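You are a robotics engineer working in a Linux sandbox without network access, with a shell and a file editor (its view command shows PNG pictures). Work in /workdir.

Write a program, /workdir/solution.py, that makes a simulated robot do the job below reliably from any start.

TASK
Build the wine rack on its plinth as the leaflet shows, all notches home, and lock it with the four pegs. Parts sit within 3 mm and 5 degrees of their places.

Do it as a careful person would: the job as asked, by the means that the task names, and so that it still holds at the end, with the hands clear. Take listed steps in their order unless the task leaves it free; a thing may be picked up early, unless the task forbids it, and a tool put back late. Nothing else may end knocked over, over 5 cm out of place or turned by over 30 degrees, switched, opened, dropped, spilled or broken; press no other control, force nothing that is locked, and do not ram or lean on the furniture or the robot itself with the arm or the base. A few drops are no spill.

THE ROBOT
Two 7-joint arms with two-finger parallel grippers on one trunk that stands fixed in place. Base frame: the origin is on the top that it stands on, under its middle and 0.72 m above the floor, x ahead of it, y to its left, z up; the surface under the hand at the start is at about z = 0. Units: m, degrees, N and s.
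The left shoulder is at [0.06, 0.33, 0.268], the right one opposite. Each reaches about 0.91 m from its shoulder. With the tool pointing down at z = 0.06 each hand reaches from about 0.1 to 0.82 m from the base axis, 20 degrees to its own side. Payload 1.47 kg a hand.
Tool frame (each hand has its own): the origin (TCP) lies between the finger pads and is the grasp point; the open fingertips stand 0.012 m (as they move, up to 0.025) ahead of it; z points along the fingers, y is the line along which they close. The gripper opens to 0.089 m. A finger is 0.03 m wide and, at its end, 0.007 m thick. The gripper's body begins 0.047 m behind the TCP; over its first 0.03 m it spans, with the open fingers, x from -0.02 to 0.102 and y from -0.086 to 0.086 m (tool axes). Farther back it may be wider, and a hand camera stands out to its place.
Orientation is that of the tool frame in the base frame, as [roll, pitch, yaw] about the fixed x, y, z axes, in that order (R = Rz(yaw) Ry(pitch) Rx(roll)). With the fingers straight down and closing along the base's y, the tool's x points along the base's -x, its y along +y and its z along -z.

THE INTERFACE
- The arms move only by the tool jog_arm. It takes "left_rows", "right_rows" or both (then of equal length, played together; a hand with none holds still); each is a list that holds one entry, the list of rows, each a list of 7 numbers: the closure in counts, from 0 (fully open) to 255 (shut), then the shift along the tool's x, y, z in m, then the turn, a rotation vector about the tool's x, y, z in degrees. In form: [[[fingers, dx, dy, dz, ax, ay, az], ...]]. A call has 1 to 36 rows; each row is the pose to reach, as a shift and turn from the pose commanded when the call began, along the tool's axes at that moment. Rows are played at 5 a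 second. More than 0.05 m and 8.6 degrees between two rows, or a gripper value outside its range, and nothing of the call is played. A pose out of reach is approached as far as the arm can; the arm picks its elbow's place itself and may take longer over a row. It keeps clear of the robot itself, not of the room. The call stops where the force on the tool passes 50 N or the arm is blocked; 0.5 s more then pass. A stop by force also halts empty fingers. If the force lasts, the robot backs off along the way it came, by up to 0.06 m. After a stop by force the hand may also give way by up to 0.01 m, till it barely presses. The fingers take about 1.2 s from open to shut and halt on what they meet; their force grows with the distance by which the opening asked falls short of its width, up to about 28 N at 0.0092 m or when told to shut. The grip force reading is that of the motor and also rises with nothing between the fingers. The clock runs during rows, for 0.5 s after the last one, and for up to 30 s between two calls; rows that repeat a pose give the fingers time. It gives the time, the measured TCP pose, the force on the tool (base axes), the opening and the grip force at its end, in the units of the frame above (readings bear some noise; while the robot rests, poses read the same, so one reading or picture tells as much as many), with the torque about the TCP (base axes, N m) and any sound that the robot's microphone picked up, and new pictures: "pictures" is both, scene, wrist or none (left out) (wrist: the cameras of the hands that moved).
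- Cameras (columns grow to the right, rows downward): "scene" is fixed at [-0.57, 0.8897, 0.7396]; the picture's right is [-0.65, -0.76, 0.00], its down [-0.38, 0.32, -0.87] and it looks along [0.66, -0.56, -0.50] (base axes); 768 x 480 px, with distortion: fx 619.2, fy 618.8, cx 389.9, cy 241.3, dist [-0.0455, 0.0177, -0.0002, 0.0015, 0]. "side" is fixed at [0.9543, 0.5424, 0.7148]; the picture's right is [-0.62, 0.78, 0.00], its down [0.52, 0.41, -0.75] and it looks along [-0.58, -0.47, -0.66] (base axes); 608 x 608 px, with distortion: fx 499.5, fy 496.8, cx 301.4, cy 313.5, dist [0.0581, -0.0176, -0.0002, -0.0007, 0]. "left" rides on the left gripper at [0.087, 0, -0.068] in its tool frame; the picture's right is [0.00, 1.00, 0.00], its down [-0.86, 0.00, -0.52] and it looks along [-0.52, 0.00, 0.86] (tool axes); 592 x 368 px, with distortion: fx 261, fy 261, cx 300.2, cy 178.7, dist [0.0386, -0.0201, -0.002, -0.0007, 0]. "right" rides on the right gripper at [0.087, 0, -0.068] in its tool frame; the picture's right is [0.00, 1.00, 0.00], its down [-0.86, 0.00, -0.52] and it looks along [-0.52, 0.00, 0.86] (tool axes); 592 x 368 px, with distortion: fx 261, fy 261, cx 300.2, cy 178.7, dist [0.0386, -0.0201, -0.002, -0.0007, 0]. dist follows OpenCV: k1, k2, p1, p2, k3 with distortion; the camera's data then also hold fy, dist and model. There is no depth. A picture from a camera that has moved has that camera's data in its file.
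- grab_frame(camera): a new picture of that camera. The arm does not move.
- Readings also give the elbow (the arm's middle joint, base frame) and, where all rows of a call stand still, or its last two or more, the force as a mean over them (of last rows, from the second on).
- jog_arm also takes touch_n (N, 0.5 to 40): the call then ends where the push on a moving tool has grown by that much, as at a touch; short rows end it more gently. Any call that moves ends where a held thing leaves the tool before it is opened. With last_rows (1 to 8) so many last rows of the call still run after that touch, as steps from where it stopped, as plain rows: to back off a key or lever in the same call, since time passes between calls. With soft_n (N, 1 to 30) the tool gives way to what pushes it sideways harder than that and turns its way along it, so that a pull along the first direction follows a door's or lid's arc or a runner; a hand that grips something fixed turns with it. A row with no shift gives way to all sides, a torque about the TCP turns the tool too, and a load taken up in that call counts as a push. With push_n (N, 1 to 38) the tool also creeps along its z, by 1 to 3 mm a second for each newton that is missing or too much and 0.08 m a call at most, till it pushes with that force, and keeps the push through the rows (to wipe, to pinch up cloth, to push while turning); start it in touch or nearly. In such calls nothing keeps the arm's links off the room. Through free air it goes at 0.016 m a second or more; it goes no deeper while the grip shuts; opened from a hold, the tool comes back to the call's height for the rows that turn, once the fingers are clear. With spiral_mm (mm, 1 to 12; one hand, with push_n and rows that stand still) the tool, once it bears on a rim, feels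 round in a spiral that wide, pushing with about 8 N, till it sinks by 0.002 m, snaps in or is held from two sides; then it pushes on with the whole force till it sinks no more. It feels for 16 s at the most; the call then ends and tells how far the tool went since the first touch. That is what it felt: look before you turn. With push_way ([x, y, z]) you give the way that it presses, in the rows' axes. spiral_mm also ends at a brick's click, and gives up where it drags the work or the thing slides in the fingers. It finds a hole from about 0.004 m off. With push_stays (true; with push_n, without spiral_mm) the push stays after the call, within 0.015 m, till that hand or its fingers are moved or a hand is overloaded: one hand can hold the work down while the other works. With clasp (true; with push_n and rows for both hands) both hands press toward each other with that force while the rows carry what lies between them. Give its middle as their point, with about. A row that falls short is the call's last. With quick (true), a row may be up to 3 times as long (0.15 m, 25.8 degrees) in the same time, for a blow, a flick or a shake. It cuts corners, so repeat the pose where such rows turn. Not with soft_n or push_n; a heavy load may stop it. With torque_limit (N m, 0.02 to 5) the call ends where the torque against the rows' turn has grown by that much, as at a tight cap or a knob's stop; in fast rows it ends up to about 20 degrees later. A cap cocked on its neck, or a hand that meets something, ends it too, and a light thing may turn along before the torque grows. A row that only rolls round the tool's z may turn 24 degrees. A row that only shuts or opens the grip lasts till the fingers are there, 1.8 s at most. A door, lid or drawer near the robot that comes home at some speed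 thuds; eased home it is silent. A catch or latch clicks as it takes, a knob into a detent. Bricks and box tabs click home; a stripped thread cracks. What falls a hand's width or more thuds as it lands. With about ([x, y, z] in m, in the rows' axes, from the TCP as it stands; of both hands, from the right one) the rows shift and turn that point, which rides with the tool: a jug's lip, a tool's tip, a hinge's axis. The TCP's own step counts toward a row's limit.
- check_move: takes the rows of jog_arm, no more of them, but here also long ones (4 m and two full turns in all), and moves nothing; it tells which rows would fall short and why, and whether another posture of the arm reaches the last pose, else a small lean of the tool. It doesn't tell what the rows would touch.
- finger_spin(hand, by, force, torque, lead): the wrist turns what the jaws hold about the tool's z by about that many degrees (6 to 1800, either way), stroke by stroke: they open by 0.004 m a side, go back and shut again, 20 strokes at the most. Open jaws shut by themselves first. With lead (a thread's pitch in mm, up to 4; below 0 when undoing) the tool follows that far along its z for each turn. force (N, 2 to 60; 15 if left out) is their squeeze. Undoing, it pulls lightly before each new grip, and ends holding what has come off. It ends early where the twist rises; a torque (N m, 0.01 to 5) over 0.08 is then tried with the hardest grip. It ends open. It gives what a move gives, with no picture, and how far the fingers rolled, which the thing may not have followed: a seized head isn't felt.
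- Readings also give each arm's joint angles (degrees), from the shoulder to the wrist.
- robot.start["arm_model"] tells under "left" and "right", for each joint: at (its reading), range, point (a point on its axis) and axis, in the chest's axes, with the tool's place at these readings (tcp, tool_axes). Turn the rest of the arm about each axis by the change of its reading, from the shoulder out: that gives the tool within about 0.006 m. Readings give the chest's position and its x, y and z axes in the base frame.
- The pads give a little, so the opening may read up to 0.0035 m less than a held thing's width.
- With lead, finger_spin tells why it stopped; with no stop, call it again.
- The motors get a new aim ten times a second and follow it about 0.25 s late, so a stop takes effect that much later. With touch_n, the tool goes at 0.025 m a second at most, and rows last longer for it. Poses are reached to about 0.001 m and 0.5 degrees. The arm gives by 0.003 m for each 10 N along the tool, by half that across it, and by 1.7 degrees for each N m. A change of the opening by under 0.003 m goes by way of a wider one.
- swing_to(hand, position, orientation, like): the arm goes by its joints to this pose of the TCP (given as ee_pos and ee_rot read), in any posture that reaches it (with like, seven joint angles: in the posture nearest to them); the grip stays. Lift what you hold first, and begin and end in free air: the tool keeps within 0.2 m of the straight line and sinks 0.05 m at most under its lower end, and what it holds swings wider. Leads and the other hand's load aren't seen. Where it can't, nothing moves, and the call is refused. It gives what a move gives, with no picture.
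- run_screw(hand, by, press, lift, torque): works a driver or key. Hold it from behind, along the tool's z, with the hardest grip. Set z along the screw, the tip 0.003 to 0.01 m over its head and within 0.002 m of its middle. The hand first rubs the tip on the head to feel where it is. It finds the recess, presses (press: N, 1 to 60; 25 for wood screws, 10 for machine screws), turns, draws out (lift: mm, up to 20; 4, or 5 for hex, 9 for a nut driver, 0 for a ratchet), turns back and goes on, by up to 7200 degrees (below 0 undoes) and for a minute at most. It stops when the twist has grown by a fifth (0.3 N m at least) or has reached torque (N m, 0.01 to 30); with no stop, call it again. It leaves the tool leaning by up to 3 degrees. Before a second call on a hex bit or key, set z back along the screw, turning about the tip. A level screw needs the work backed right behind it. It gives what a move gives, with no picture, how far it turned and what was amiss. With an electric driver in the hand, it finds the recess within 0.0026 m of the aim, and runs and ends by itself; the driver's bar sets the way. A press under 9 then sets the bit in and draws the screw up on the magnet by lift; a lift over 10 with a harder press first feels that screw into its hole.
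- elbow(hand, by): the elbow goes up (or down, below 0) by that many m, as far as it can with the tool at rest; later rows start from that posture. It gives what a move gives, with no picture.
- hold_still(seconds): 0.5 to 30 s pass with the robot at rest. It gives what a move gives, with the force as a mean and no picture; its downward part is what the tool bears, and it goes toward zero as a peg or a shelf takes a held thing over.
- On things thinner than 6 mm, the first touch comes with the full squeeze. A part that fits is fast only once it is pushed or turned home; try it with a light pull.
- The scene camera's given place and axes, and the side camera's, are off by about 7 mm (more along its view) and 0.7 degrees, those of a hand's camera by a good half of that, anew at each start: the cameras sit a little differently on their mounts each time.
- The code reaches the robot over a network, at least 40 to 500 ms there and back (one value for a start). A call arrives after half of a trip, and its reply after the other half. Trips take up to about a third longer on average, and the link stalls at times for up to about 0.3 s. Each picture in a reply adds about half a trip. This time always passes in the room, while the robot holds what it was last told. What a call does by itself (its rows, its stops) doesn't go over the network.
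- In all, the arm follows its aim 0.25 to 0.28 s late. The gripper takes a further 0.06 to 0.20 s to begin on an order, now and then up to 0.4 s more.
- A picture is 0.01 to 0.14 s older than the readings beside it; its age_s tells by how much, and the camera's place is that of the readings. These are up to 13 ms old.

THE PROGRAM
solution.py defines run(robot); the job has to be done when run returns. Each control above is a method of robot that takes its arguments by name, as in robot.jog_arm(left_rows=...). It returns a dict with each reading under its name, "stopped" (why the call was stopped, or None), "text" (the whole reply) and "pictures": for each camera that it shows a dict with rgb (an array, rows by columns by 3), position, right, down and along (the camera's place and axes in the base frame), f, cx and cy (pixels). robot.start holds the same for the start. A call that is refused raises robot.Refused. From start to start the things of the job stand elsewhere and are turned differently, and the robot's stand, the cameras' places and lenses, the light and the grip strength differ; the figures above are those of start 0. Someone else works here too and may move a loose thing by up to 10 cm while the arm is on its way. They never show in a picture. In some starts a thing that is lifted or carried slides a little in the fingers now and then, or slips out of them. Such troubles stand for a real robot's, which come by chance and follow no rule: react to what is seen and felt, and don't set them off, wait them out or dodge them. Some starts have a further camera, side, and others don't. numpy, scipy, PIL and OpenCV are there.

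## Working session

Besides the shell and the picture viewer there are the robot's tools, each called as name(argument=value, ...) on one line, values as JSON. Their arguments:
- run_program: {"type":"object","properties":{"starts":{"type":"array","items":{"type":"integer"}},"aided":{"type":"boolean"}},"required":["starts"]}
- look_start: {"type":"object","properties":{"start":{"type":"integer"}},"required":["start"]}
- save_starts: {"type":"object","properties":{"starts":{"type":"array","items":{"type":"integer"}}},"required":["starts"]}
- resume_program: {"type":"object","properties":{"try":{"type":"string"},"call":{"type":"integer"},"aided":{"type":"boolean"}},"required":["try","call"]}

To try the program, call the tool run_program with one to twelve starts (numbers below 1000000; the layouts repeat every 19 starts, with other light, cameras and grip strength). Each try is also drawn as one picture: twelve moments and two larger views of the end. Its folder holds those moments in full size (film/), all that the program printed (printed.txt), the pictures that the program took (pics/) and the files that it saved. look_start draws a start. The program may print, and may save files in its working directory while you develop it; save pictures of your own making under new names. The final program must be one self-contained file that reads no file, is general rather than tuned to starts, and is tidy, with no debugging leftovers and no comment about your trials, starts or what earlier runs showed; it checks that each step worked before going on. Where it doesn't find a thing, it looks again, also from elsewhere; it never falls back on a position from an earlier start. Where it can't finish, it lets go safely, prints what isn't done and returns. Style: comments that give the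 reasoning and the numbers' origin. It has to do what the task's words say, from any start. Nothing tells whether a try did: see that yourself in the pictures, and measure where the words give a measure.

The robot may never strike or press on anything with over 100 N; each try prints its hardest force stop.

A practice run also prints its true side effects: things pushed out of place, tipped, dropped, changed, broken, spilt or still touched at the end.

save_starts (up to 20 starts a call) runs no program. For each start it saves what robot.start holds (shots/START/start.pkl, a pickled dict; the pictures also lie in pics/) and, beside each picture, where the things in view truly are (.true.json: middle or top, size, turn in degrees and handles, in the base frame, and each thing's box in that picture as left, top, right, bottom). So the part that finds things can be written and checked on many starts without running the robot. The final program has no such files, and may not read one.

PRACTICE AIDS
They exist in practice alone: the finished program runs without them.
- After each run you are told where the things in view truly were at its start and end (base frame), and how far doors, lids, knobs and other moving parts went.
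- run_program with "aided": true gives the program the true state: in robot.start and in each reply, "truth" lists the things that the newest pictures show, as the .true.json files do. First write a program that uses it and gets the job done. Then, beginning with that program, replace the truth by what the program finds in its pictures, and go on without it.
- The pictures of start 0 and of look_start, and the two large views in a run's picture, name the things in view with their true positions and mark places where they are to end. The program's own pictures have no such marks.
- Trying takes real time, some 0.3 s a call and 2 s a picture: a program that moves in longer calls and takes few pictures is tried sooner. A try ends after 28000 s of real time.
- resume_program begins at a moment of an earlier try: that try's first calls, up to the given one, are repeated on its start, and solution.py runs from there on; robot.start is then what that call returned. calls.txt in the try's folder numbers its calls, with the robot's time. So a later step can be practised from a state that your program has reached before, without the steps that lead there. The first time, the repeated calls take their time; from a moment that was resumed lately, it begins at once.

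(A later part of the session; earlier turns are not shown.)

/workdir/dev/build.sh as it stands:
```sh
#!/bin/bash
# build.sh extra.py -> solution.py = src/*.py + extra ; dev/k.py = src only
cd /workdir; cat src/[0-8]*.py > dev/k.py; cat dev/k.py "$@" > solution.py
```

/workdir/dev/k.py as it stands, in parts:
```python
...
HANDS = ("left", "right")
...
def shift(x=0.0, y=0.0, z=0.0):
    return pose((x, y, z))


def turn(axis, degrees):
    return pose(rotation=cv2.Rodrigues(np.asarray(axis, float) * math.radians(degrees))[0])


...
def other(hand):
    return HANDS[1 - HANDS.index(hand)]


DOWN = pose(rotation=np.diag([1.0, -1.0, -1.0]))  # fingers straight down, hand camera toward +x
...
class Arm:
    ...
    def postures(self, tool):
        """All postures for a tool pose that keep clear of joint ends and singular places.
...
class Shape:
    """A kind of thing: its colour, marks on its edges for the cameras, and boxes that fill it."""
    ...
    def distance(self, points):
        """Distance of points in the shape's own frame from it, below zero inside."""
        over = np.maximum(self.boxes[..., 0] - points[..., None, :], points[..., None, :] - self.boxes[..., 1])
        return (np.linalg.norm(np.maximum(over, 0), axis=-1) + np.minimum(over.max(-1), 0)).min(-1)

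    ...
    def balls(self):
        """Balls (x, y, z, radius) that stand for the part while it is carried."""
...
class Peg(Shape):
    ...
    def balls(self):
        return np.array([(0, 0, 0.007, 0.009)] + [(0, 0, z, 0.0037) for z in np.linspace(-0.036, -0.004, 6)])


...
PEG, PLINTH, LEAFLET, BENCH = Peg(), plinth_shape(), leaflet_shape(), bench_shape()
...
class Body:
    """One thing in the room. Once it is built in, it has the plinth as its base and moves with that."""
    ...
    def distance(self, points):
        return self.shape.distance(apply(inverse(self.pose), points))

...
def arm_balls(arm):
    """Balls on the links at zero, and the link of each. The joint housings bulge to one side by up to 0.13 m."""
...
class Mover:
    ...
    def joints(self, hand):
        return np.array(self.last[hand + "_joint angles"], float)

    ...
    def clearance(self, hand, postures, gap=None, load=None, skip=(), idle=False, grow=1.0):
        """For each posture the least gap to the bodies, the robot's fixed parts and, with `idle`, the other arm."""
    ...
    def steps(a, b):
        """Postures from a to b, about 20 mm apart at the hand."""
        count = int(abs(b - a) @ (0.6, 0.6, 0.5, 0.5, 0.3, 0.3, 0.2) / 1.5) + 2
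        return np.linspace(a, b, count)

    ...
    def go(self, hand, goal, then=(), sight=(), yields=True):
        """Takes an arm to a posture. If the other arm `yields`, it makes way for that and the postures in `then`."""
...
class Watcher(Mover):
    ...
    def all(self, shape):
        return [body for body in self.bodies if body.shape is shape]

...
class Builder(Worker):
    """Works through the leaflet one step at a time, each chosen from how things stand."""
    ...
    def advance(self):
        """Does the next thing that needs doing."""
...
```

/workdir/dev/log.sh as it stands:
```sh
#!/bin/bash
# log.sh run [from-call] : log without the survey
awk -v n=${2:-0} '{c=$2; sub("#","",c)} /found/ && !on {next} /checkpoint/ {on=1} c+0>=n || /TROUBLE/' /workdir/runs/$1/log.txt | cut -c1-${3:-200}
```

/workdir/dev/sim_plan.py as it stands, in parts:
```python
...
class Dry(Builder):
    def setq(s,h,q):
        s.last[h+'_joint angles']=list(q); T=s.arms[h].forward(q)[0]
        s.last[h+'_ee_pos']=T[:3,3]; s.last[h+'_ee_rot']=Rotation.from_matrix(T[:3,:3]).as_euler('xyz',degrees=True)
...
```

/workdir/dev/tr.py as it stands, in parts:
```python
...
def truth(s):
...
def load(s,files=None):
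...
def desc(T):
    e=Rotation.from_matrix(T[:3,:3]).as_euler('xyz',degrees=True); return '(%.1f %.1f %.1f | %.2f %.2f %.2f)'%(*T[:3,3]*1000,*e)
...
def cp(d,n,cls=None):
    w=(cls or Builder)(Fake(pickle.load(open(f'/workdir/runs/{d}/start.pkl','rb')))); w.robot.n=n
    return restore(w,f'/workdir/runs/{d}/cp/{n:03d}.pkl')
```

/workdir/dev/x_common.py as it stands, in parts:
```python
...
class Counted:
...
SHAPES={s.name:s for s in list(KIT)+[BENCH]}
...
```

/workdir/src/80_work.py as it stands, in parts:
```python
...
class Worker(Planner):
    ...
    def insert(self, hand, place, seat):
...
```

```bash
cd /workdir; sed -i 's/self.force(hand), self.last\["text"\]\[-300:\].replace("\\n", " | "))/self.force(hand))/' src/80_work.py; grep -n '"  press"' src/80_work.py; dev/log.sh 018_start18 455 400 | sed 's/stopped in row \([0-9]*\) ([a-z]* hand): the force on the tool changed by as much as was asked; the commanded pose now lies on the row.s line, as far along as the tool got/TOUCH\1/' | cut -c1-165 | head -150
```

```text
183:        self.note("  press", stopped, inverse(at) @ self.tool(hand), (self.tool(hand) - at)[2, 3], self.force(hand))
       TROUBLE no free way for the right arm
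       TROUBLE the left arm's swing stopped: stopped (left hand): the arm was blocked (forearm on something outside); the commanded pose is now the measured one
       TROUBLE no free way for the right arm
       TROUBLE no free way for the right arm
       TROUBLE no free way for the right arm
 850.9 #459   measure peg 0.680 47 0.559 (0.1 0.1 -0.8 | -0.36 -0.04 0.05)
 852.5 #461   measure peg 0.656 99 0.517 (0.5 -0.1 0.1 | 0.20 -0.05 -0.02)
 856.7 #463   down None (0.5 0.4 -0.9 | -0.10 -0.31 0.19) [ 0.4  0.2 -0.1]
 858.4 #464   shut 0.017 27.600 (0.5 0.4 -1.0 | -0.10 -0.31 0.19) [-0.3  0.2  0.7]
 859.8 #465   lift None 0.017 [-0.9 -0.5  0.1] -0.017
 862.2 #466   lift None 0.017 [ 0.3  0.7 -0.9] -0.002
 862.2 #466 == checkpoint 14 cpu 99
 862.2 #466 fit right peg (148.0 -65.0 311.0 | 0.00 0.00 30.00) [ 41.5599  33.0656   0.      71.0125  -0.8456 158.8636  -0.8711]
       TROUBLE no free way for the left arm
       TROUBLE no free way for the left arm
       TROUBLE the left arm's swing stopped: stopped (left hand): the arm was blocked (forearm on something outside); the commanded pose is now the measured one
       TROUBLE no free way for the left arm
 877.3 #469   watched False [ 12.3 -42.4   3.  146.3  69.8  82.3 154.1]
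 877.3 #470   measure plinth 0.755 48 0.674 (0.8 0.6 0.3 | -0.12 -0.02 -0.02)
 877.3 #470   measure peg 0.752 35 0.541 (0.5 0.3 1.4 | 0.09 -4.25 0.14)
 877.3 #470   measure peg 0.761 36 0.560 (0.5 0.0 0.2 | -0.10 -1.70 0.01)
 877.3 #470   in hand (5.5 -0.0 20.3 | -179.99 -82.77 179.99) (3.8 0.3 21.0 | -179.37 -76.83 179.36)
 877.3 #470   measure top bar 0.783 42 0.694 (0.0 0.1 0.0 | -0.16 0.03 -0.01)
 885.1 #473   creep (-0.0 -0.4 26.2 | -0.14 0.36 -0.28) [-0.7  0.4  0.3] [-0.04 -0.01  0.  ]
 886.6 #474   sink (-0.4 -0.2 24.6 | -0.16 0.26 -0.27) [-0.3  0.2  0.8] [-0.02 -0.01  0.04] True
 889.7 #475   wiggle (0.6 -0.4 24.4 | 0.41 -0.34 0.16) [-0.2  0.   4.4] [-0.08  0.06 -0.03] None
 891.0 #476   sink (0.5 -0.6 24.3 | 0.43 -0.24 0.26) [-0.2 -0.3  1.7] [-0.02 -0.01 -0.02] True
 894.2 #477   wiggle (-0.1 0.6 24.2 | -0.09 0.06 -0.28) [ 0.4 -0.9  3.4] [-0.08  0.03  0.03] None
 895.5 #478   sink (-0.4 0.6 24.3 | -0.13 0.16 -0.28) [-0.8 -0.6  1.2] [-0.01  0.    0.  ] True
 897.0 #480   measure plinth 0.679 49 0.638 (0.1 0.1 -0.0 | 0.07 -0.01 0.00)
 897.0 #480   measure peg 0.795 34 0.639 (1.4 -0.1 1.2 | -0.11 0.23 -0.02)
 897.0 #480   measure peg 0.796 34 0.641 (0.4 -0.0 0.1 | -0.07 0.05 -0.00)
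 897.0 #480   in hand (3.8 0.3 21.0 | -179.37 -76.83 179.36) (2.0 0.2 22.4 | -179.62 -77.11 179.43)
 897.0 #480   measure top bar 0.727 20 0.670 (0.0 0.0 0.1 | -0.03 -0.03 0.02)
 901.0 #483   creep (-0.2 0.3 25.9 | 0.04 -0.11 0.16) [-0.4 -0.1 -0.3] [ 0.   -0.01  0.02]
 902.4 #484   sink (-0.4 0.2 25.5 | 0.04 -0.11 0.16) [ 0.4 -0.2  1.9] [-0.01  0.04 -0.01] True
 905.5 #485   wiggle (-0.8 0.1 25.5 | 0.04 -0.21 0.16) [-0.8  0.6  3.9] [-0.02  0.02  0.01] None
 906.9 #486   sink (-0.4 -0.0 25.3 | 0.06 -0.11 0.25) [-0.3  0.5  0.6] [-0.03 -0.03  0.  ] True
 910.0 #487   wiggle (-1.0 -0.4 16.9 | -0.00 0.29 -0.24) [ 0.3 -0.8  0.7] [ 0.02 -0.05  0.03] None
 911.9 #488   sink (-0.9 0.2 11.5 | -0.05 0.19 -0.33) [ 1.2  1.  -0.5] [ 0.04 -0.03 -0.02] True
 913.8 #490   measure plinth 0.646 49 0.616 (-0.1 -0.5 -0.0 | 0.03 -0.02 0.02)
 913.8 #490   measure peg 0.762 34 0.633 (1.8 -0.1 2.2 | -0.02 3.10 -0.03)
 913.8 #490   measure peg 0.763 34 0.658 (0.0 0.0 -0.1 | 0.00 1.31 0.01)
 913.8 #490   in hand (2.0 0.2 22.4 | -179.62 -77.11 179.43) (-0.4 0.2 23.6 | -179.54 -81.52 179.33)
 913.8 #490   measure top bar 0.697 20 0.663 (-0.0 0.0 0.1 | 0.00 -0.01 0.05)
 918.1 #493   creep (0.3 0.3 26.3 | 0.19 -0.17 -0.01) [-0.3 -0.1  0.2] [ 0.02  0.02 -0.02]
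 920.8 #494   sink (-0.6 0.3 14.0 | 0.22 -0.17 -0.01) [-0.1  0.3  1. ] [0.01 0.01 0.01] True
 923.9 #495   wiggle (0.4 -0.1 14.0 | -0.28 0.23 0.03) [1.  0.2 3.1] [-0.05  0.01  0.04] None
 925.4 #496   sink (0.6 -0.1 13.7 | -0.34 0.33 0.04) [-0.4 -0.3  0.7] [-0.05  0.02  0.03] True
 928.5 #497   wiggle (0.3 0.1 13.5 | 0.05 -0.27 0.01) [-0.7 -0.1  3.7] [-0.07  0.07  0.  ] None
 929.9 #498   sink (0.8 0.0 12.8 | 0.07 -0.17 0.00) [-0.4 -0.1  0.1] [ 0.02 -0.01 -0.02] True
       TROUBLE the peg does not go in
 931.6 #499 == checkpoint 14 cpu 112
 931.6 #499 fit right peg (148.1 -65.0 311.0 | 0.00 0.00 30.00) [ 41.5304  33.358    0.      70.4925  -0.6693 157.8818  -0.5238]
       TROUBLE the left arm's swing stopped: stopped (left hand): the arm was blocked (forearm on something outside); the commanded pose is now the measured one
       TROUBLE the left arm's swing stopped: stopped (left hand): the arm was blocked (forearm on something outside); the commanded pose is now the measured one
       TROUBLE no free way for the left arm
       TROUBLE the left arm's swing stopped: stopped (left hand): the arm was blocked (forearm on something outside); the commanded pose is now the measured one
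 952.2 #507   watched False [ 10.4 -49.    4.7 165.7 -82.1 -42.2  48.6]
 952.2 #508   measure plinth 0.709 56 0.654 (0.5 -0.0 0.2 | -0.02 -0.01 -0.01)
 952.2 #508   measure peg 0.666 37 0.553 (0.8 -0.1 2.5 | -0.10 6.69 -0.04)
 952.2 #508   measure peg 0.672 37 0.566 (-0.5 0.1 -0.6 | -0.01 2.09 0.04)
 952.2 #508   in hand (-0.4 0.2 23.6 | -179.54 -81.52 179.33) (-2.3 0.1 23.6 | -11.36 -89.69 11.04)
 952.2 #508   measure top bar 0.708 42 0.678 (-0.0 0.0 0.0 | -0.02 0.00 0.03)
 956.8 #511   creep (0.5 0.0 26.5 | 0.02 0.07 -0.11) [-0.1  0.4  0.4] [ 0.03 -0.03 -0.01]
 959.4 #512   sink (0.2 0.4 16.1 | 0.02 0.07 -0.01) [ 1.1 -0.1  1.3] [-0.05 -0.01 -0.02] True
 962.5 #513   wiggle (0.4 -0.6 16.2 | 0.17 -0.07 -0.01) [ 1.4 -1.2  3.3] [-0.07  0.    0.01] None
 964.0 #514   sink (0.3 -0.4 16.0 | 0.04 0.08 -0.01) [ 0.2 -0.7  1.1] [-0.02 -0.02  0.02] True
 967.1 #515   wiggle (0.4 -0.2 16.0 | 0.06 -0.13 -0.01) [-0.3 -0.2  3.5] [-0.11  0.08 -0.01] None
 968.4 #516   sink (0.7 -0.1 16.2 | 0.10 -0.22 -0.01) [ 0.6 -0.4  2.2] [-0.01  0.    0.02] True
 970.2 #518   measure plinth 0.684 57 0.662 (-0.4 -0.6 -0.2 | 0.02 -0.00 0.05)
 970.2 #518   measure peg 0.716 37 0.666 (-0.7 0.0 0.1 | -0.05 2.68 0.04)
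 970.2 #518   measure peg 0.718 37 0.667 (-0.5 0.1 -0.5 | -0.03 0.71 0.03)
 970.2 #518   in hand (-2.3 0.1 23.6 | -11.36 -89.69 11.04) (-2.0 0.2 22.4 | -2.11 -86.31 1.71)
 970.2 #518   measure top bar 0.756 34 0.703 (-0.0 0.0 -0.0 | -0.02 0.03 0.01)
 974.5 #521   creep (0.6 -0.3 28.9 | -0.11 -0.08 -0.01) [ 2.   0.8 10.4] [-0.07  0.1  -0.02]
 977.4 #522   sink (0.2 0.3 13.4 | -0.10 -0.28 -0.01) [-0.7  0.2 -0.5] [-0.01 -0.01 -0.03] True
 980.6 #523   wiggle (-0.5 0.1 3.0 | 0.19 0.65 -0.10) [1.  0.4 4.1] [ 0.04 -0.28 -0.05] None
 982.1 #524   sink (-0.5 0.0 1.7 | 0.41 1.31 -0.08) [0.  0.7 0. ] [ 0.02  0.   -0.01] True
 990.4 #528   press None (5.9 -0.3 -0.1 | 0.01 0.13 0.14) -0.006 [ 0.4 -0.3  1.1] , 3.0, 75.2, 0.0, 157.6, 2.7] | right_elbow: [0.2355, -0.1818, 0.46] | right joints
 993.2 #531   measure plinth 0.507 85 0.467 (0.1 0.3 -0.1 | -0.02 0.01 -0.19)
 993.2 #531   measure peg 0.052 17 0.086 (-0.3 -1.2 2.3 | 0.13 -0.03 -0.00)
       TROUBLE the peg at (0.286, -0.133, 0.282) is not home
 993.2 #531 == checkpoint 14 cpu 116
1024.0 #544   review plinth at (0.443, -0.165, 0.010) 0.618 956 0.532 (-0.8 -1.1 -0.0 | -0.10 0.10 0.18)
1024.0 #544   review peg at (0.701, -0.008, 0.007) 0.000 0 0.500 (0.0 0.0 0.0 | 0.00 0.00 0.00)
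1024.0 #544   review peg at (0.685, -0.063, 0.007) 0.000 0 0.500 (0.0 0.0 0.0 | 0.00 0.00 0.00)
1024.0 #544   review peg at (0.286, 0.071, 0.007) 0.664 106 0.568 (-0.5 0.6 -0.1 | -1.04 0.17 0.14)
1024.0 #544 found peg at (0.115, -0.106, 0.007) 0.703 0.760 92
1024.0 #544 == checkpoint 14 cpu 125
1024.0 #544 take left peg at (0.115, -0.106, 0.007) 0.077 (-0.1 -18.5 7.8 | -180.00 -84.30 89.82) 0.034
1036.2 #549   measure peg 0.774 51 0.632 (-0.8 0.1 -1.3 | 0.10 -0.45 0.04)
1038.1 #551   measure peg 0.732 100 0.600 (0.0 0.4 -0.1 | 0.28 -0.11 0.01)
1042.3 #553   down None (0.4 -0.6 0.1 | 0.00 -0.08 -0.30) [-0.5 -0.7  0.1]
1044.1 #554   shut 0.017 28.300 (0.6 -0.5 -0.4 | 0.00 0.42 -0.30) [0.5 0.  0.2]
1045.5 #555   lift None 0.017 [ 0.2 -1.2 -0.6] -0.001
1047.8 #556   lift None 0.017 [ 0.2 -0.4  0. ] 0.042
1047.8 #556 == checkpoint 14 cpu 129
1047.8 #556 fit left peg (-148.0 -65.0 311.0 | 0.00 0.00 30.00) [ 27.6397  13.8727   0.     127.2257 -27.7918 -48.7988  17.1815]
1059.9 #560   refused [ 28.7198  -3.0637   0.05   118.6128 -13.7959  20.5506   9.3408] [ 27.6397  13.8727   0.     127.2257 -27.7918 -48.7988  17.1815]
1068.8 #564   watched True [-13.6 -22.9  -1.1 150.5 -85.6 -51.8  56.6]
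1068.8 #566   measure plinth 0.660 557 0.610 (0.1 0.3 0.0 | 0.18 0.01 -0.30)
1068.8 #566   measure peg 0.814 15 0.655 (-0.0 0.1 0.8 | 0.72 0.00 0.00)
1068.8 #566   measure peg 0.686 45 0.598 (-0.1 -0.8 -0.7 | 1.32 0.02 0.04)
1068.8 #566   in hand (-6.7 0.0 19.6 | 95.28 -0.18 89.98) (-6.7 -0.1 18.9 | 97.32 -0.22 90.00)
1068.8 #566   measure top bar 0.741 142 0.654 (-0.1 0.1 0.1 | -0.02 -0.03 0.05)
1073.7 #569   creep (0.8 -0.5 25.8 | -0.19 -0.11 0.22) [0.2 0.4 0.2] [0.   0.   0.05]
1077.6 #570   sink (0.7 -0.1 -5.1 | -0.19 -0.13 0.12) [0.6 0.6 0. ] [0.01 0.   0.03] False
1085.8 #574   press None (0.1 0.4 -0.2 | -0.00 0.80 0.02) 0.000 [-1.7  1.1  6.9]  -85.8, -51.8, 56.6] | right_elbow: [-0.0041, -0.3173, 0.5609] | left joints allow a
1088.5 #578   measure plinth 0.651 895 0.608 (-0.1 0.0 -0.2 | 0.01 0.06 -0.02)
1088.5 #578   measure peg 0.713 42 0.631 (0.1 -0.1 0.7 | 0.02 0.45 -0.02)
1088.5 #578 == checkpoint 15 cpu 135
1088.5 #578 take right peg at (0.286, 0.071, 0.007) 0.077 (-18.4 -0.0 8.4 | 180.00 -82.50 0.01) 0.034
1106.2 #586   measure peg 0.703 49 0.622 (0.3 -0.5 1.2 | 0.85 -0.05 -0.11)
1108.2 #588   measure peg 0.656 97 0.567 (0.2 -0.1 -0.1 | 0.03 -0.11 -0.00)
1112.4 #590   down None (1.1 0.0 0.2 | 0.00 0.04 -0.18) [ 0.  -0.2 -1.3]
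1114.1 #591   shut 0.018 27.900 (0.7 0.1 0.5 | 0.00 0.04 -0.18) [ 0.6 -0.2 -0.3]
1115.5 #592   lift None 0.018 [ 0.4 -0.4  0.2] 0.045
1118.0 #593   lift None 0.018 [ 0.   0.1 -0.5] -0.018
1118.0 #593 == checkpoint 15 cpu 138
1118.0 #593 fit right peg (148.0 -65.0 311.0 | 0.00 0.00 90.00) [ 73.752   12.665    0.     103.2179 -42.9342 137.1425 141.7681]
1126.4 #596   watched True [ 13.4   0.3   1.8  91.9  51.8 100.1 -27.4]
1126.4 #598   measure plinth 0.652 1312 0.608 (0.0 -0.1 0.0 | -0.06 0.04 0.10)
1126.4 #598   measure peg 0.779 15 0.710 (-0.9 -0.0 -0.1 | 0.00 -0.17 -0.00)
1126.4 #598   measure peg 0.685 43 0.616 (0.8 -0.3 -0.1 | -0.26 0.43 -0.14)
1126.4 #598   in hand (-6.7 -0.0 18.9 | 179.93 -82.54 0.07) (-6.9 0.3 18.9 | 178.53 -82.81 1.22)
1126.4 #598   measure top bar 0.716 136 0.613 (0.3 0.0 -0.1 | 0.07 0.02 0.04)
1131.1 #601   creep (-0.7 -0.2 25.8 | 0.07 -0.35 0.13) [ 0.3 -0.6 -0.3] [-0.01  0.01  0.01]
1135.0 #602   sink (-0.2 0.4 -5.8 | 0.06 -0.25 0.13) [0.  0.2 0.8] [ 0.    0.02 -0.04] False
1143.3 #606   press TOUCH15 (0.4 1.5 0.6 | 0.00 0.00 0.04) 0.000 [-0.5  0.1  1.5] 0.2679] | chest axes: [[1.0, 0.0, 0.0], [0.0, 1.0, 0.0], [0.0, 0.0, 1.0]] | hardest
1146.0 #610   measure plinth 0.659 1581 0.634 (-0.2 -0.1 0.4 | -0.06 -0.06 -0.02)
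1146.0 #610   measure peg 0.771 43 0.714 (-0.0 0.4 0.8 | 0.19 -0.15 -0.01)
1146.0 #610 == checkpoint 16 cpu 139
1146.0 #610 take left peg at (0.701, -0.008, 0.007) 0.077 (0.1 -18.5 7.8 | -180.00 84.44 -89.83) 0.034
1158.7 #616   measure peg 0.629 50 0.587 (0.8 0.0 -0.9 | 0.01 0.69 -0.07)
1160.3 #618   measure peg 0.632 100 0.610 (-0.1 0.2 0.2 | 0.08 -0.20 0.02)
1164.5 #620   down None (-0.7 -0.1 1.0 | -0.00 0.10 0.13) [-0.4  0.4  0.4]
1166.2 #621   shut 0.017 27.400 (-0.9 -0.3 1.3 | -0.00 0.10 0.13) [ 0.2 -0.1 -0.3]
1167.6 #622   lift None 0.017 [-0.2 -0.3 -0.1] 0.001
1170.0 #623   lift None 0.017 [-0.9  0.2  1. ] 0.020
1170.0 #623 == checkpoint 16 cpu 140
1170.0 #623 fit left peg (148.0 65.0 311.0 | -0.00 0.00 60.00) [ 86.6299  12.1585   0.     108.5416 -96.193   68.5962 -59.1912]
1179.3 #628   refused [ 30.3 -30.    0.   45.   -0.1 130.   99.8] [-12.8031 -10.9088   0.      80.1619  20.5935 130.2122 -23.2751]
1181.8 #630   refused [  8.7484 -20.4544   0.      62.581   10.2468 130.1061  38.2624] [-12.8031 -10.9088   0.      80.1619  20.5935 130.2122 -23.2751]
1181.8 #631   refused [  8.7484 -20.4544   0.      62.581   10.2468 130.1061  38.2624] [ -2.0273 -15.6816   0.      71.3714  15.4202 130.1591   7.4936]
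1181.8 #632   refused [  8.7484 -20.4544   0.      62.581   10.2468 130.1061  38.2624] [  3.3605 -18.068    0.      66.9762  12.8335 130.1326  22.878 ]
1183.7 #634   refused [  6.0545 -19.2612   0.      64.7786  11.5401 130.1193  30.5702] [  3.3605 -18.068    0.      66.9762  12.8335 130.1326  22.878 ]
       TROUBLE the right arm's swing was refused: it found no way there; nothing moved
1186.6 #635   watched True [ 56.   -5.2   3.4  92.8 -26.4 124.8 -43.5]
1186.6 #637   measure plinth 0.702 385 0.637 (-0.6 0.5 -0.7 | -0.00 0.08 0.19)
```

```bash
cd /workdir; cat > /tmp/a.py <<'EOF'
import sys; sys.path.insert(0,'dev')
from tr import *
np.set_printoptions(precision=3,suppress=True,linewidth=200)
w=cp('018_start18',466); print(desc(w.bench.pose), desc([b for b in truth(18) if b.shape is BENCH][0].pose))
for q in ([12.3,-42.4,3.,146.3,69.8,82.3,154.1],[10.4,-49.,4.7,165.7,-82.1,-42.2,48.6]):
    c,r,n=w.balls('left',np.array(q)); d=w.bench.distance(c[0])-r
    for i in np.argsort(d)[:3]: print(i,w.arm_balls['left'][1][i] if i<n else 'hand',c[0][i],r[i],d[i])
    print(w.clearance('left',np.array(q)))
print(w.joints('left'))
EOF
python3 /tmp/a.py; sed -n '465,472p;499,508p' runs/018_start18/calls.txt; ls runs/018_start18 runs/018_start18/film; rm -f v/a.png; python3 - <<'EOF'
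import cv2,numpy as np,glob
fs=sorted(glob.glob('/workdir/runs/018_start18/film/*'))
ims=[cv2.imread(f) for f in fs[-6:]]
print([i.shape for i in ims],fs[-6:])
EOF
```

```text
(614.1 -200.3 0.1 | -0.01 0.03 90.02) (614.0 -200.0 0.0 | 0.00 0.00 90.00)
8 2 [-0.093  0.371  0.52 ] 0.052 0.056881694458492386
7 2 [-0.087  0.361  0.455] 0.05 0.06831831334676446
6 1 [-0.062  0.357  0.405] 0.05 0.07307939921126143
[0.04]
8 2 [-0.122  0.369  0.5  ] 0.052 0.05849578463178611
7 2 [-0.109  0.36   0.437] 0.05 0.06993427471171303
6 1 [-0.077  0.355  0.389] 0.05 0.0744359046868656
[0.04]
[ 10.1 -25.   -0.1  75.    0.  130.  100.2]
465 862.2 s jog_arm
466 864.8 s swing_to
467 867.1 s swing_to
468 877.3 s swing_to
469 881.3 s grab_frame
470 883.0 s jog_arm
471 884.2 s jog_arm
472 885.1 s jog_arm
499 934.1 s swing_to
500 935.1 s swing_to
501 939.4 s swing_to
502 941.1 s swing_to
503 943.6 s swing_to
504 946.0 s swing_to
505 948.7 s swing_to
506 952.2 s swing_to
507 952.5 s grab_frame
508 954.5 s jog_arm
runs/018_start18:
calls.txt
cp
film
film.png
log.txt
pics
printed.txt
solution.py
start.pkl
views

runs/018_start18/film:
00_0s.png
01_43s.png
02_111s.png
03_158s.png
04_221s.png
05_310s.png
06_478s.png
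07_659s.png
08_814s.png
09_955s.png
10_1179s.png
11_1331s.png
[(400, 640, 3), (400, 640, 3), (400, 640, 3), (400, 640, 3), (400, 640, 3), (400, 640, 3)] ['/workdir/runs/018_start18/film/06_478s.png', '/workdir/runs/018_start18/film/07_659s.png', '/workdir/runs/018_start18/film/08_814s.png', '/workdir/runs/018_start18/film/09_955s.png', '/workdir/runs/018_start18/film/10_1179s.png', '/workdir/runs/018_start18/film/11_1331s.png']
```

View /workdir/runs/018_start18/film.png

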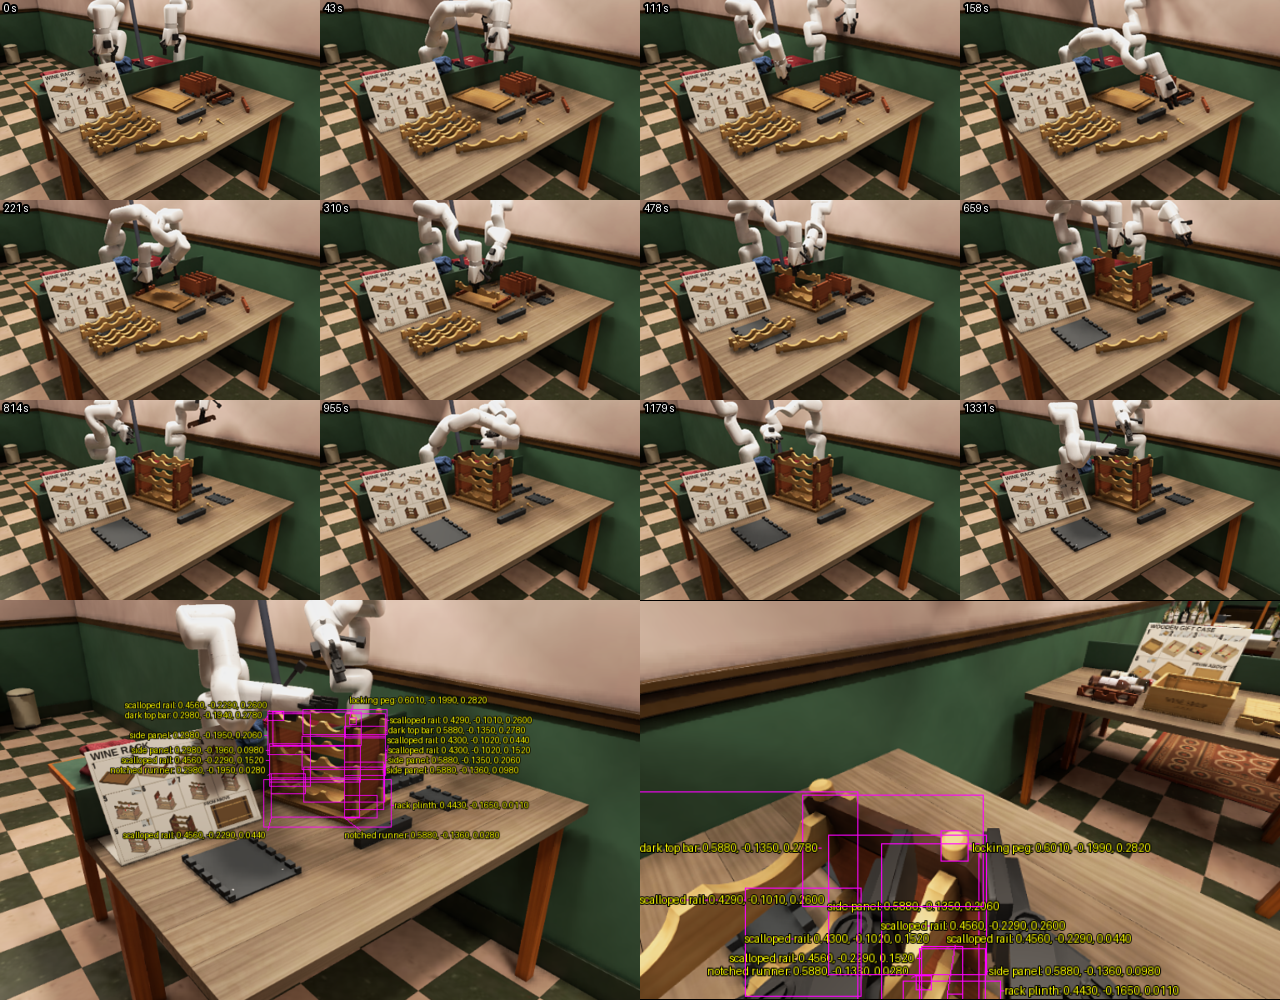

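```bash
cd /workdir; cat > /tmp/a.py <<'EOF'
import sys; sys.path.insert(0,'dev')
from sim_plan import *
np.set_printoptions(precision=1,suppress=True,linewidth=200)
class D(Dry):
    def follow(s,h,way):
        for a,b in zip(way,way[1:]):
            qs=s.steps(a,b); c,r,n=s.balls(h,qs); d=s.bench.distance(c)-r; i,j=np.unravel_index(d.argmin(),d.shape)
            print(h,a,'->',b,'wall %.3f'%d.min(),'at',i,'/',len(qs),'link',s.arm_balls[h][1][j] if j<n else 'hand',(c[i,j]*1000))
        s.setq(h,way[-1])
for n in (466,499):
    w=cp('018_start18',n,D); w.out=['']; w.last=dict(w.last)
    try: w.advance()
    except Trouble as e: print(e)
    print(w.out)
EOF
python3 /tmp/a.py; grep -n "TROUBLE" -B2 runs/018_start18/log.txt | head -20 | cut -c1-200;  sed -n '462,470p' runs/018_start18/calls.txt
```

```text
right [ 59.7  22.2  -0.6 113.9   0.9  43.8 119.7] -> [ 50.6  10.    0.   60.    0.  110.   59.4] wall 0.049 at 0 / 50 link hand [289.5 101.9 124.7]
right [ 50.6  10.    0.   60.    0.  110.   59.4] -> [ 41.6  33.1   0.   71.   -0.8 158.9  -0.9] wall 0.090 at 0 / 36 link 0 [ 114.2 -374.4  267.9]
left [ 10.1 -25.   -0.1  75.    0.  130.  100.2] -> [ 10.1 -25.    0.  115.    0.   90.  100.2] wall 0.071 at 0 / 23 link hand [268.9 385.4 671.3]
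left [ 10.1 -25.    0.  115.    0.   90.  100.2] -> [-14.4 -58.2  -0.  163.4 -95.2 -82.9  75.4] wall 0.040 at 24 / 98 link hand [457.3 415.5 555.7]
['/38,41']
left [ 12.3 -42.3   2.9 146.3  69.8  82.3 154.1] -> [ 10. -55.   0. 120.   0. 115. 100.] wall 0.051 at 44 / 45 link 2 [-144.9  376.3  479. ]
right [ 39.7  33.5   2.6  70.3  -0.4 158.    1.3] -> [ 41.5  33.4   0.   70.5  -0.7 157.9  -0.5] wall 0.095 at 3 / 4 link 0 [ 106.5 -382.4  267.9]
left [ 10. -55.   0. 120.   0. 115. 100.] -> [  2.9 -37.6   0.  166.8  -1.9  49.8 155.2] wall 0.040 at 47 / 48 link hand [235.5 363.9 212.8]
left [  2.9 -37.6   0.  166.8  -1.9  49.8 155.2] -> [ 13.9 -49.9   0.  169.5 -78.5 -57.4  59.1] wall 0.040 at 0 / 61 link hand [235.5 363.9 212.8]
['/30,43']
224- 558.7 #307 == checkpoint 8 cpu 56
225- 558.7 #307 fit left side panel (148.0 0.0 153.0 | 0.00 0.00 -90.00) [ 65.5     20.4007   0.      78.7482   0.157   80.8145 -12.9449]
226:       TROUBLE no free way for the right arm
--
288- 694.6 #384 == checkpoint 11 cpu 71
289- 694.6 #384 fit right rail (0.0 -65.0 238.0 | 0.00 0.00 0.00) [ 33.5457 -16.3285   0.     117.4558   0.2493  79.133   21.6701]
290:       TROUBLE the left arm's swing stopped: stopped (left hand): the arm was blocked (forearm on something outside); the commanded pose is now the measured one
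--
310- 748.2 #412 == checkpoint 12 cpu 74
311- 748.2 #412 fit left top bar (148.0 0.0 261.0 | 0.00 0.00 90.00) [ 65.5382  22.1613   0.      69.4115   0.1455  88.5899 -12.5492]
312:       TROUBLE no free way for the right arm
313:       TROUBLE no free way for the right arm
314:       TROUBLE no free way for the right arm
--
355- 862.2 #466 == checkpoint 14 cpu 99
356- 862.2 #466 fit right peg (148.0 -65.0 311.0 | 0.00 0.00 30.00) [ 41.5599  33.0656   0.      71.0125  -0.8456 158.8636  -0.8711]
357:       TROUBLE no free way for the left arm
358:       TROUBLE no free way for the left arm
359:       TROUBLE the left arm's swing stopped: stopped (left hand): the arm was blocked (forearm on something outside); the commanded pose is now the measured one
360:       TROUBLE no free way for the left arm
462 856.7 s jog_arm
463 858.4 s jog_arm
464 859.8 s jog_arm
465 862.2 s jog_arm
466 864.8 s swing_to
467 867.1 s swing_to
468 877.3 s swing_to
469 881.3 s grab_frame
470 883.0 s jog_arm
```

```bash
cd /workdir; cat > dev/x_exp.py <<'EOF'
def run(robot):
    r=Counted(robot); w=Builder(r); s=int(os.path.basename(os.getcwd()).split('start')[1]); rng=np.random.default_rng(s)
    w.bodies=[Body(SHAPES[n],T) for n,T in pickle.load(open(f'/workdir/dev/lay/{s%19}.pkl','rb'))]; w.bench=w.all(BENCH)[0]
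    w.bodies.append(Body(Shape("unseen", None, [], [(-2, 2, -2, 2, -1, 0.15)]), np.eye(4)))
    rec=[]; sw=robot.swing_to
    class R2:
        Refused=robot.Refused; n=0
        def __getattr__(s_,k): return getattr(robot,k)
        def swing_to(s_,**kw):
            h=kw['hand']; a=w.joints(h); t=w.last['clock']; o=w.joints(other(h))
            try: rep=sw(**kw)
            except robot.Refused as e:
                rec.append((h,a,np.array(kw['like']),None,0,str(e),o)); raise
            rec.append((h,a,np.array(kw['like']),np.array(rep[h+'_joint angles']),rep['clock']-t,rep['stopped'],o)); return rep
    w.robot=R2()
    while len(rec)<170:
        h=HANDS[rng.integers(2)]
        eye=np.array([rng.uniform(0.2,0.7),rng.uniform(-0.3,0.3)+0.2*np.sign(w.arms[h].shoulder[1]),rng.uniform(0.25,0.5)])
        T=shift(*eye)@turn(Z,rng.uniform(0,360))@turn(Y,rng.choice([0,20,40,60,85]))@turn(Z,rng.choice([0,90,180,270]))@DOWN
        qs=w.arms[h].postures(T)
        if not len(qs): continue
        q=qs[rng.integers(len(qs))]
        if w.clearance(h,q)[0]<0.035: continue
        try: w.go(h,q)
        except Trouble as e: pass
    pickle.dump(rec,open('rec.pkl','wb'))
EOF
dev/build.sh dev/x_common.py dev/x_exp.py
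```

```text
(no output)
```

run_program(starts=[1,9,12,14,16,7])

```text
start 1: the program ran to its end; ended at 926 s after 170 calls; force stops 0; side effects: none; picture: runs/019_start1/film.png
truly, at the start (base frame, m): rack plinth middle [0.415, 0.192, 0.011], turned -14.0 degrees; notched runner middle [0.73, 0.398, 0.015], turned 91.0 degrees; notched runner middle [0.545, 0.62, 0.015], turned 173.0 degrees; scalloped rail middle [0.676, -0.24, 0.028], turned 90.0 degrees; scalloped rail middle [0.804, -0.171, 0.022], turned -109.0 degrees; side panel middle [0.431, 0.387, 0.059], turned 180.0 degrees; side panel middle [0.431, 0.439, 0.059], turned 180.0 degrees; scalloped rail middle [0.592, -0.24, 0.028], turned 90.0 degrees; scalloped rail middle [0.55, -0.24, 0.028], turned 90.0 degrees; side panel middle [0.431, 0.491, 0.059], turned 180.0 degrees; side panel middle [0.431, 0.543, 0.059], turned 180.0 degrees; scalloped rail middle [0.508, -0.24, 0.028], turned 90.0 degrees; scalloped rail middle [0.466, -0.24, 0.028], turned 90.0 degrees; dark top bar middle [0.6, 0.465, 0.023], turned 90.0 degrees; dark top bar middle [0.826, 0.239, 0.017], turned -105.0 degrees; locking peg middle [0.393, -0.01, 0.007], turned 137.0 degrees
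truly, at the end (base frame, m): rack plinth middle [0.415, 0.192, 0.011], turned -14.0 degrees; notched runner middle [0.73, 0.398, 0.015], turned 91.0 degrees; notched runner middle [0.545, 0.62, 0.015], turned 173.0 degrees; scalloped rail middle [0.676, -0.24, 0.028], turned 90.0 degrees; scalloped rail middle [0.804, -0.171, 0.022], turned -109.0 degrees; side panel middle [0.431, 0.387, 0.059], turned 180.0 degrees; side panel middle [0.431, 0.439, 0.059], turned 180.0 degrees; scalloped rail middle [0.592, -0.24, 0.028], turned 90.0 degrees; scalloped rail middle [0.55, -0.24, 0.028], turned 90.0 degrees; side panel middle [0.431, 0.491, 0.059], turned 180.0 degrees; side panel middle [0.431, 0.543, 0.059], turned 180.0 degrees; scalloped rail middle [0.508, -0.24, 0.028], turned 90.0 degrees; scalloped rail middle [0.466, -0.24, 0.028], turned 90.0 degrees; dark top bar middle [0.6, 0.465, 0.023], turned 90.0 degrees; dark top bar middle [0.826, 0.239, 0.017], turned -105.0 degrees; locking peg middle [0.393, -0.01, 0.007], turned 137.0 degrees

start 9: the program ran to its end; ended at 464 s after 170 calls; force stops 0; side effects: none; picture: runs/019_start9/film.png
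truly, at the start (base frame, m): rack plinth middle [0.321, 0.161, 0.011], turned -95.0 degrees; notched runner middle [0.642, 0.527, 0.02], turned -90.0 degrees; notched runner middle [0.577, 0.171, 0.015], turned 11.0 degrees; scalloped rail middle [0.676, -0.24, 0.028], turned 90.0 degrees; scalloped rail middle [0.819, -0.152, 0.022], turned 112.0 degrees; side panel middle [0.431, 0.387, 0.059], turned 180.0 degrees; side panel middle [0.431, 0.439, 0.059], turned 180.0 degrees; scalloped rail middle [0.592, -0.24, 0.028], turned 90.0 degrees; scalloped rail middle [0.55, -0.24, 0.028], turned 90.0 degrees; side panel middle [0.431, 0.491, 0.059], turned 180.0 degrees; side panel middle [0.431, 0.543, 0.059], turned 180.0 degrees; scalloped rail middle [0.413, -0.303, 0.022], turned -89.0 degrees; scalloped rail middle [0.466, -0.24, 0.028], turned 90.0 degrees; dark top bar middle [0.817, 0.308, 0.017], turned -77.0 degrees; dark top bar middle [0.557, 0.531, 0.022], turned 92.0 degrees; locking peg middle [0.659, 0.296, 0.007], turned -22.0 degrees
truly, at the end (base frame, m): rack plinth middle [0.321, 0.161, 0.011], turned -95.0 degrees; notched runner middle [0.642, 0.527, 0.02], turned -90.0 degrees; notched runner middle [0.577, 0.171, 0.015], turned 11.0 degrees; scalloped rail middle [0.676, -0.24, 0.028], turned 90.0 degrees; scalloped rail middle [0.819, -0.152, 0.022], turned 112.0 degrees; side panel middle [0.431, 0.387, 0.059], turned 180.0 degrees; side panel middle [0.431, 0.439, 0.059], turned 180.0 degrees; scalloped rail middle [0.592, -0.24, 0.028], turned 90.0 degrees; scalloped rail middle [0.55, -0.24, 0.028], turned 90.0 degrees; side panel middle [0.431, 0.491, 0.059], turned 180.0 degrees; side panel middle [0.431, 0.543, 0.059],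 turned 180.0 degrees; scalloped rail middle [0.413, -0.303, 0.022], turned -89.0 degrees; scalloped rail middle [0.466, -0.24, 0.028], turned 90.0 degrees; dark top bar middle [0.817, 0.308, 0.017], turned -77.0 degrees; dark top bar middle [0.557, 0.531, 0.022], turned 92.0 degrees; locking peg middle [0.659, 0.296, 0.007], turned -22.0 degrees

start 12: the program ran to its end; ended at 450 s after 170 calls; force stops 0; side effects: none; picture: runs/019_start12/film.png
truly, at the start (base frame, m): rack plinth middle [0.542, 0.134, 0.011], turned 88.0 degrees; notched runner middle [0.684, 0.465, 0.021], turned 90.0 degrees; notched runner middle [0.539, 0.622, 0.015], turned 24.0 degrees; scalloped rail middle [0.676, -0.24, 0.028], turned 90.0 degrees; scalloped rail middle [0.634, -0.24, 0.028], turned 90.0 degrees; side panel middle [0.431, 0.387, 0.059], turned 180.0 degrees; side panel middle [0.431, 0.439, 0.059], turned 180.0 degrees; scalloped rail middle [0.807, -0.045, 0.022], turned -84.0 degrees; scalloped rail middle [0.55, -0.24, 0.028], turned 90.0 degrees; side panel middle [0.431, 0.491, 0.059], turned 180.0 degrees; side panel middle [0.431, 0.543, 0.059], turned 180.0 degrees; scalloped rail middle [0.508, -0.24, 0.028], turned 90.0 degrees; scalloped rail middle [0.466, -0.24, 0.028], turned 90.0 degrees; dark top bar middle [0.6, 0.465, 0.023], turned 90.0 degrees; dark top bar middle [0.774, 0.488, 0.017], turned -76.0 degrees; locking peg middle [0.708, 0.166, 0.025], turned 73.0 degrees
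truly, at the end (base frame, m): rack plinth middle [0.542, 0.134, 0.011], turned 88.0 degrees; notched runner middle [0.684, 0.465, 0.021], turned 90.0 degrees; notched runner middle [0.539, 0.622, 0.015], turned 24.0 degrees; scalloped rail middle [0.676, -0.24, 0.028], turned 90.0 degrees; scalloped rail middle [0.634, -0.24, 0.028], turned 90.0 degrees; side panel middle [0.431, 0.387, 0.059], turned 180.0 degrees; side panel middle [0.431, 0.439, 0.059], turned 180.0 degrees; scalloped rail middle [0.807, -0.045, 0.022], turned -84.0 degrees; scalloped rail middle [0.55, -0.24, 0.028], turned 90.0 degrees; side panel middle [0.431, 0.491, 0.059], turned 180.0 degrees; side panel middle [0.431, 0.543, 0.059], turned 180.0 degrees; scalloped rail middle [0.508, -0.24, 0.028], turned 90.0 degrees; scalloped rail middle [0.466, -0.24, 0.028], turned 90.0 degrees; dark top bar middle [0.6, 0.465, 0.023], turned 90.0 degrees; dark top bar middle [0.774, 0.488, 0.017], turned -76.0 degrees; locking peg middle [0.708, 0.166, 0.025], turned 73.0 degrees

start 14: the program ran to its end; ended at 443 s after 171 calls; force stops 0; side effects: none; picture: runs/019_start14/film.png
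truly, at the start (base frame, m): rack plinth middle [0.404, 0.146, 0.011], turned 25.0 degrees; notched runner middle [0.684, 0.465, 0.021], turned 90.0 degrees; notched runner middle [0.642, 0.465, 0.021], turned 90.0 degrees; scalloped rail middle [0.676, -0.24, 0.028], turned 90.0 degrees; scalloped rail middle [0.634, -0.24, 0.028], turned 90.0 degrees; side panel middle [0.431, 0.387, 0.059], turned 180.0 degrees; side panel middle [0.431, 0.439, 0.059], turned 180.0 degrees; scalloped rail middle [0.592, -0.24, 0.028], turned 90.0 degrees; scalloped rail middle [0.415, -0.228, 0.022], turned -94.0 degrees; side panel middle [0.431, 0.491, 0.059], turned 180.0 degrees; side panel middle [0.431, 0.543, 0.059], turned 180.0 degrees; scalloped rail middle [0.508, -0.24, 0.028], turned 90.0 degrees; scalloped rail middle [0.466, -0.24, 0.028], turned 90.0 degrees; dark top bar middle [0.8, 0.375, 0.017], turned -149.0 degrees; dark top bar middle [0.823, 0.214, 0.017], turned 164.0 degrees; locking peg middle [0.675, 0.022, 0.007], turned -29.0 degrees
truly, at the end (base frame, m): rack plinth middle [0.404, 0.146, 0.011], turned 25.0 degrees; notched runner middle [0.684, 0.465, 0.021], turned 90.0 degrees; notched runner middle [0.642, 0.465, 0.021], turned 90.0 degrees; scalloped rail middle [0.676, -0.24, 0.028], turned 90.0 degrees; scalloped rail middle [0.634, -0.24, 0.028], turned 90.0 degrees; side panel middle [0.431, 0.387, 0.059], turned 180.0 degrees; side panel middle [0.431, 0.439, 0.059], turned 180.0 degrees; scalloped rail middle [0.592, -0.24, 0.028], turned 90.0 degrees; scalloped rail middle [0.415, -0.228, 0.022], turned -94.0 degrees; side panel middle [0.431, 0.491, 0.059], turned 180.0 degrees; side panel middle [0.431, 0.543, 0.059], turned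 180.0 degrees; scalloped rail middle [0.508, -0.24, 0.028], turned 90.0 degrees; scalloped rail middle [0.466, -0.24, 0.028], turned 90.0 degrees; dark top bar middle [0.8, 0.375, 0.017], turned -149.0 degrees; dark top bar middle [0.823, 0.214, 0.017], turned 164.0 degrees; locking peg middle [0.675, 0.022, 0.007], turned -29.0 degrees

start 16: the program ran to its end; ended at 447 s after 170 calls; force stops 0; side effects: none; picture: runs/019_start16/film.png
truly, at the start (base frame, m): rack plinth middle [0.536, 0.15, 0.011], turned 90.0 degrees; notched runner middle [0.761, 0.445, 0.019], turned -4.0 degrees; notched runner middle [0.711, 0.491, 0.02], turned 9.0 degrees; scalloped rail middle [0.676, -0.24, 0.028], turned 90.0 degrees; scalloped rail middle [0.634, -0.24, 0.028], turned 90.0 degrees; side panel middle [0.431, 0.387, 0.059], turned 180.0 degrees; side panel middle [0.431, 0.439, 0.059], turned 180.0 degrees; scalloped rail middle [0.592, -0.24, 0.028], turned 90.0 degrees; scalloped rail middle [0.55, -0.24, 0.028], turned 90.0 degrees; side panel middle [0.431, 0.491, 0.059], turned 180.0 degrees; side panel middle [0.431, 0.543, 0.059], turned 180.0 degrees; scalloped rail middle [0.508, -0.24, 0.028], turned 90.0 degrees; scalloped rail middle [0.801, -0.281, 0.022], turned -114.0 degrees; dark top bar middle [0.6, 0.465, 0.023], turned 90.0 degrees; dark top bar middle [0.804, 0.234, 0.017], turned -87.0 degrees; locking peg middle [0.851, 0.037, 0.007], turned -114.0 degrees
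truly, at the end (base frame, m): rack plinth middle [0.536, 0.15, 0.011], turned 90.0 degrees; notched runner middle [0.761, 0.445, 0.019], turned -4.0 degrees; notched runner middle [0.711, 0.491, 0.02], turned 9.0 degrees; scalloped rail middle [0.676, -0.24, 0.028], turned 90.0 degrees; scalloped rail middle [0.634, -0.24, 0.028], turned 90.0 degrees; side panel middle [0.431, 0.387, 0.059], turned 180.0 degrees; side panel middle [0.431, 0.439, 0.059], turned 180.0 degrees; scalloped rail middle [0.592, -0.24, 0.028], turned 90.0 degrees; scalloped rail middle [0.55, -0.24, 0.028], turned 90.0 degrees; side panel middle [0.431, 0.491, 0.059], turned 180.0 degrees; side panel middle [0.431, 0.543, 0.059], turned 180.0 degrees; scalloped rail middle [0.508, -0.24, 0.028], turned 90.0 degrees; scalloped rail middle [0.801, -0.281, 0.022], turned -114.0 degrees; dark top bar middle [0.6, 0.465, 0.023], turned 90.0 degrees; dark top bar middle [0.804, 0.234, 0.017], turned -87.0 degrees; locking peg middle [0.851, 0.037, 0.007], turned -114.0 degrees

start 7: the program ran to its end; ended at 434 s after 171 calls; force stops 0; side effects: none; picture: runs/019_start7/film.png
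truly, at the start (base frame, m): rack plinth middle [0.51, 0.142, 0.011], turned 92.0 degrees; notched runner middle [0.73, 0.455, 0.02], turned -177.0 degrees; notched runner middle [0.824, 0.255, 0.015], turned 121.0 degrees; scalloped rail middle [0.676, -0.24, 0.028], turned 90.0 degrees; scalloped rail middle [0.634, -0.24, 0.028], turned 90.0 degrees; side panel middle [0.431, 0.387, 0.059], turned 180.0 degrees; side panel middle [0.431, 0.439, 0.059], turned 180.0 degrees; scalloped rail middle [0.592, -0.24, 0.028], turned 90.0 degrees; scalloped rail middle [0.55, -0.24, 0.028], turned 90.0 degrees; side panel middle [0.431, 0.491, 0.059], turned 180.0 degrees; side panel middle [0.431, 0.543, 0.059], turned 180.0 degrees; scalloped rail middle [0.508, -0.24, 0.028], turned 90.0 degrees; scalloped rail middle [0.466, -0.24, 0.028], turned 90.0 degrees; dark top bar middle [0.6, 0.465, 0.023], turned 90.0 degrees; dark top bar middle [0.649, 0.633, 0.017], turned 177.0 degrees; locking peg middle [0.802, -0.203, 0.007], turned -134.0 degrees
truly, at the end (base frame, m): rack plinth middle [0.51, 0.142, 0.011], turned 92.0 degrees; notched runner middle [0.73, 0.455, 0.02], turned -177.0 degrees; notched runner middle [0.824, 0.255, 0.015], turned 121.0 degrees; scalloped rail middle [0.676, -0.24, 0.028], turned 90.0 degrees; scalloped rail middle [0.634, -0.24, 0.028], turned 90.0 degrees; side panel middle [0.431, 0.387, 0.059], turned 180.0 degrees; side panel middle [0.431, 0.439, 0.059], turned 180.0 degrees; scalloped rail middle [0.592, -0.24, 0.028], turned 90.0 degrees; scalloped rail middle [0.55, -0.24, 0.028], turned 90.0 degrees; side panel middle [0.431, 0.491, 0.059], turned 180.0 degrees; side panel middle [0.431, 0.543, 0.059], turned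 180.0 degrees; scalloped rail middle [0.508, -0.24, 0.028], turned 90.0 degrees; scalloped rail middle [0.466, -0.24, 0.028], turned 90.0 degrees; dark top bar middle [0.6, 0.465, 0.023], turned 90.0 degrees; dark top bar middle [0.649, 0.633, 0.017], turned 177.0 degrees; locking peg middle [0.802, -0.203, 0.007], turned -134.0 degrees
```

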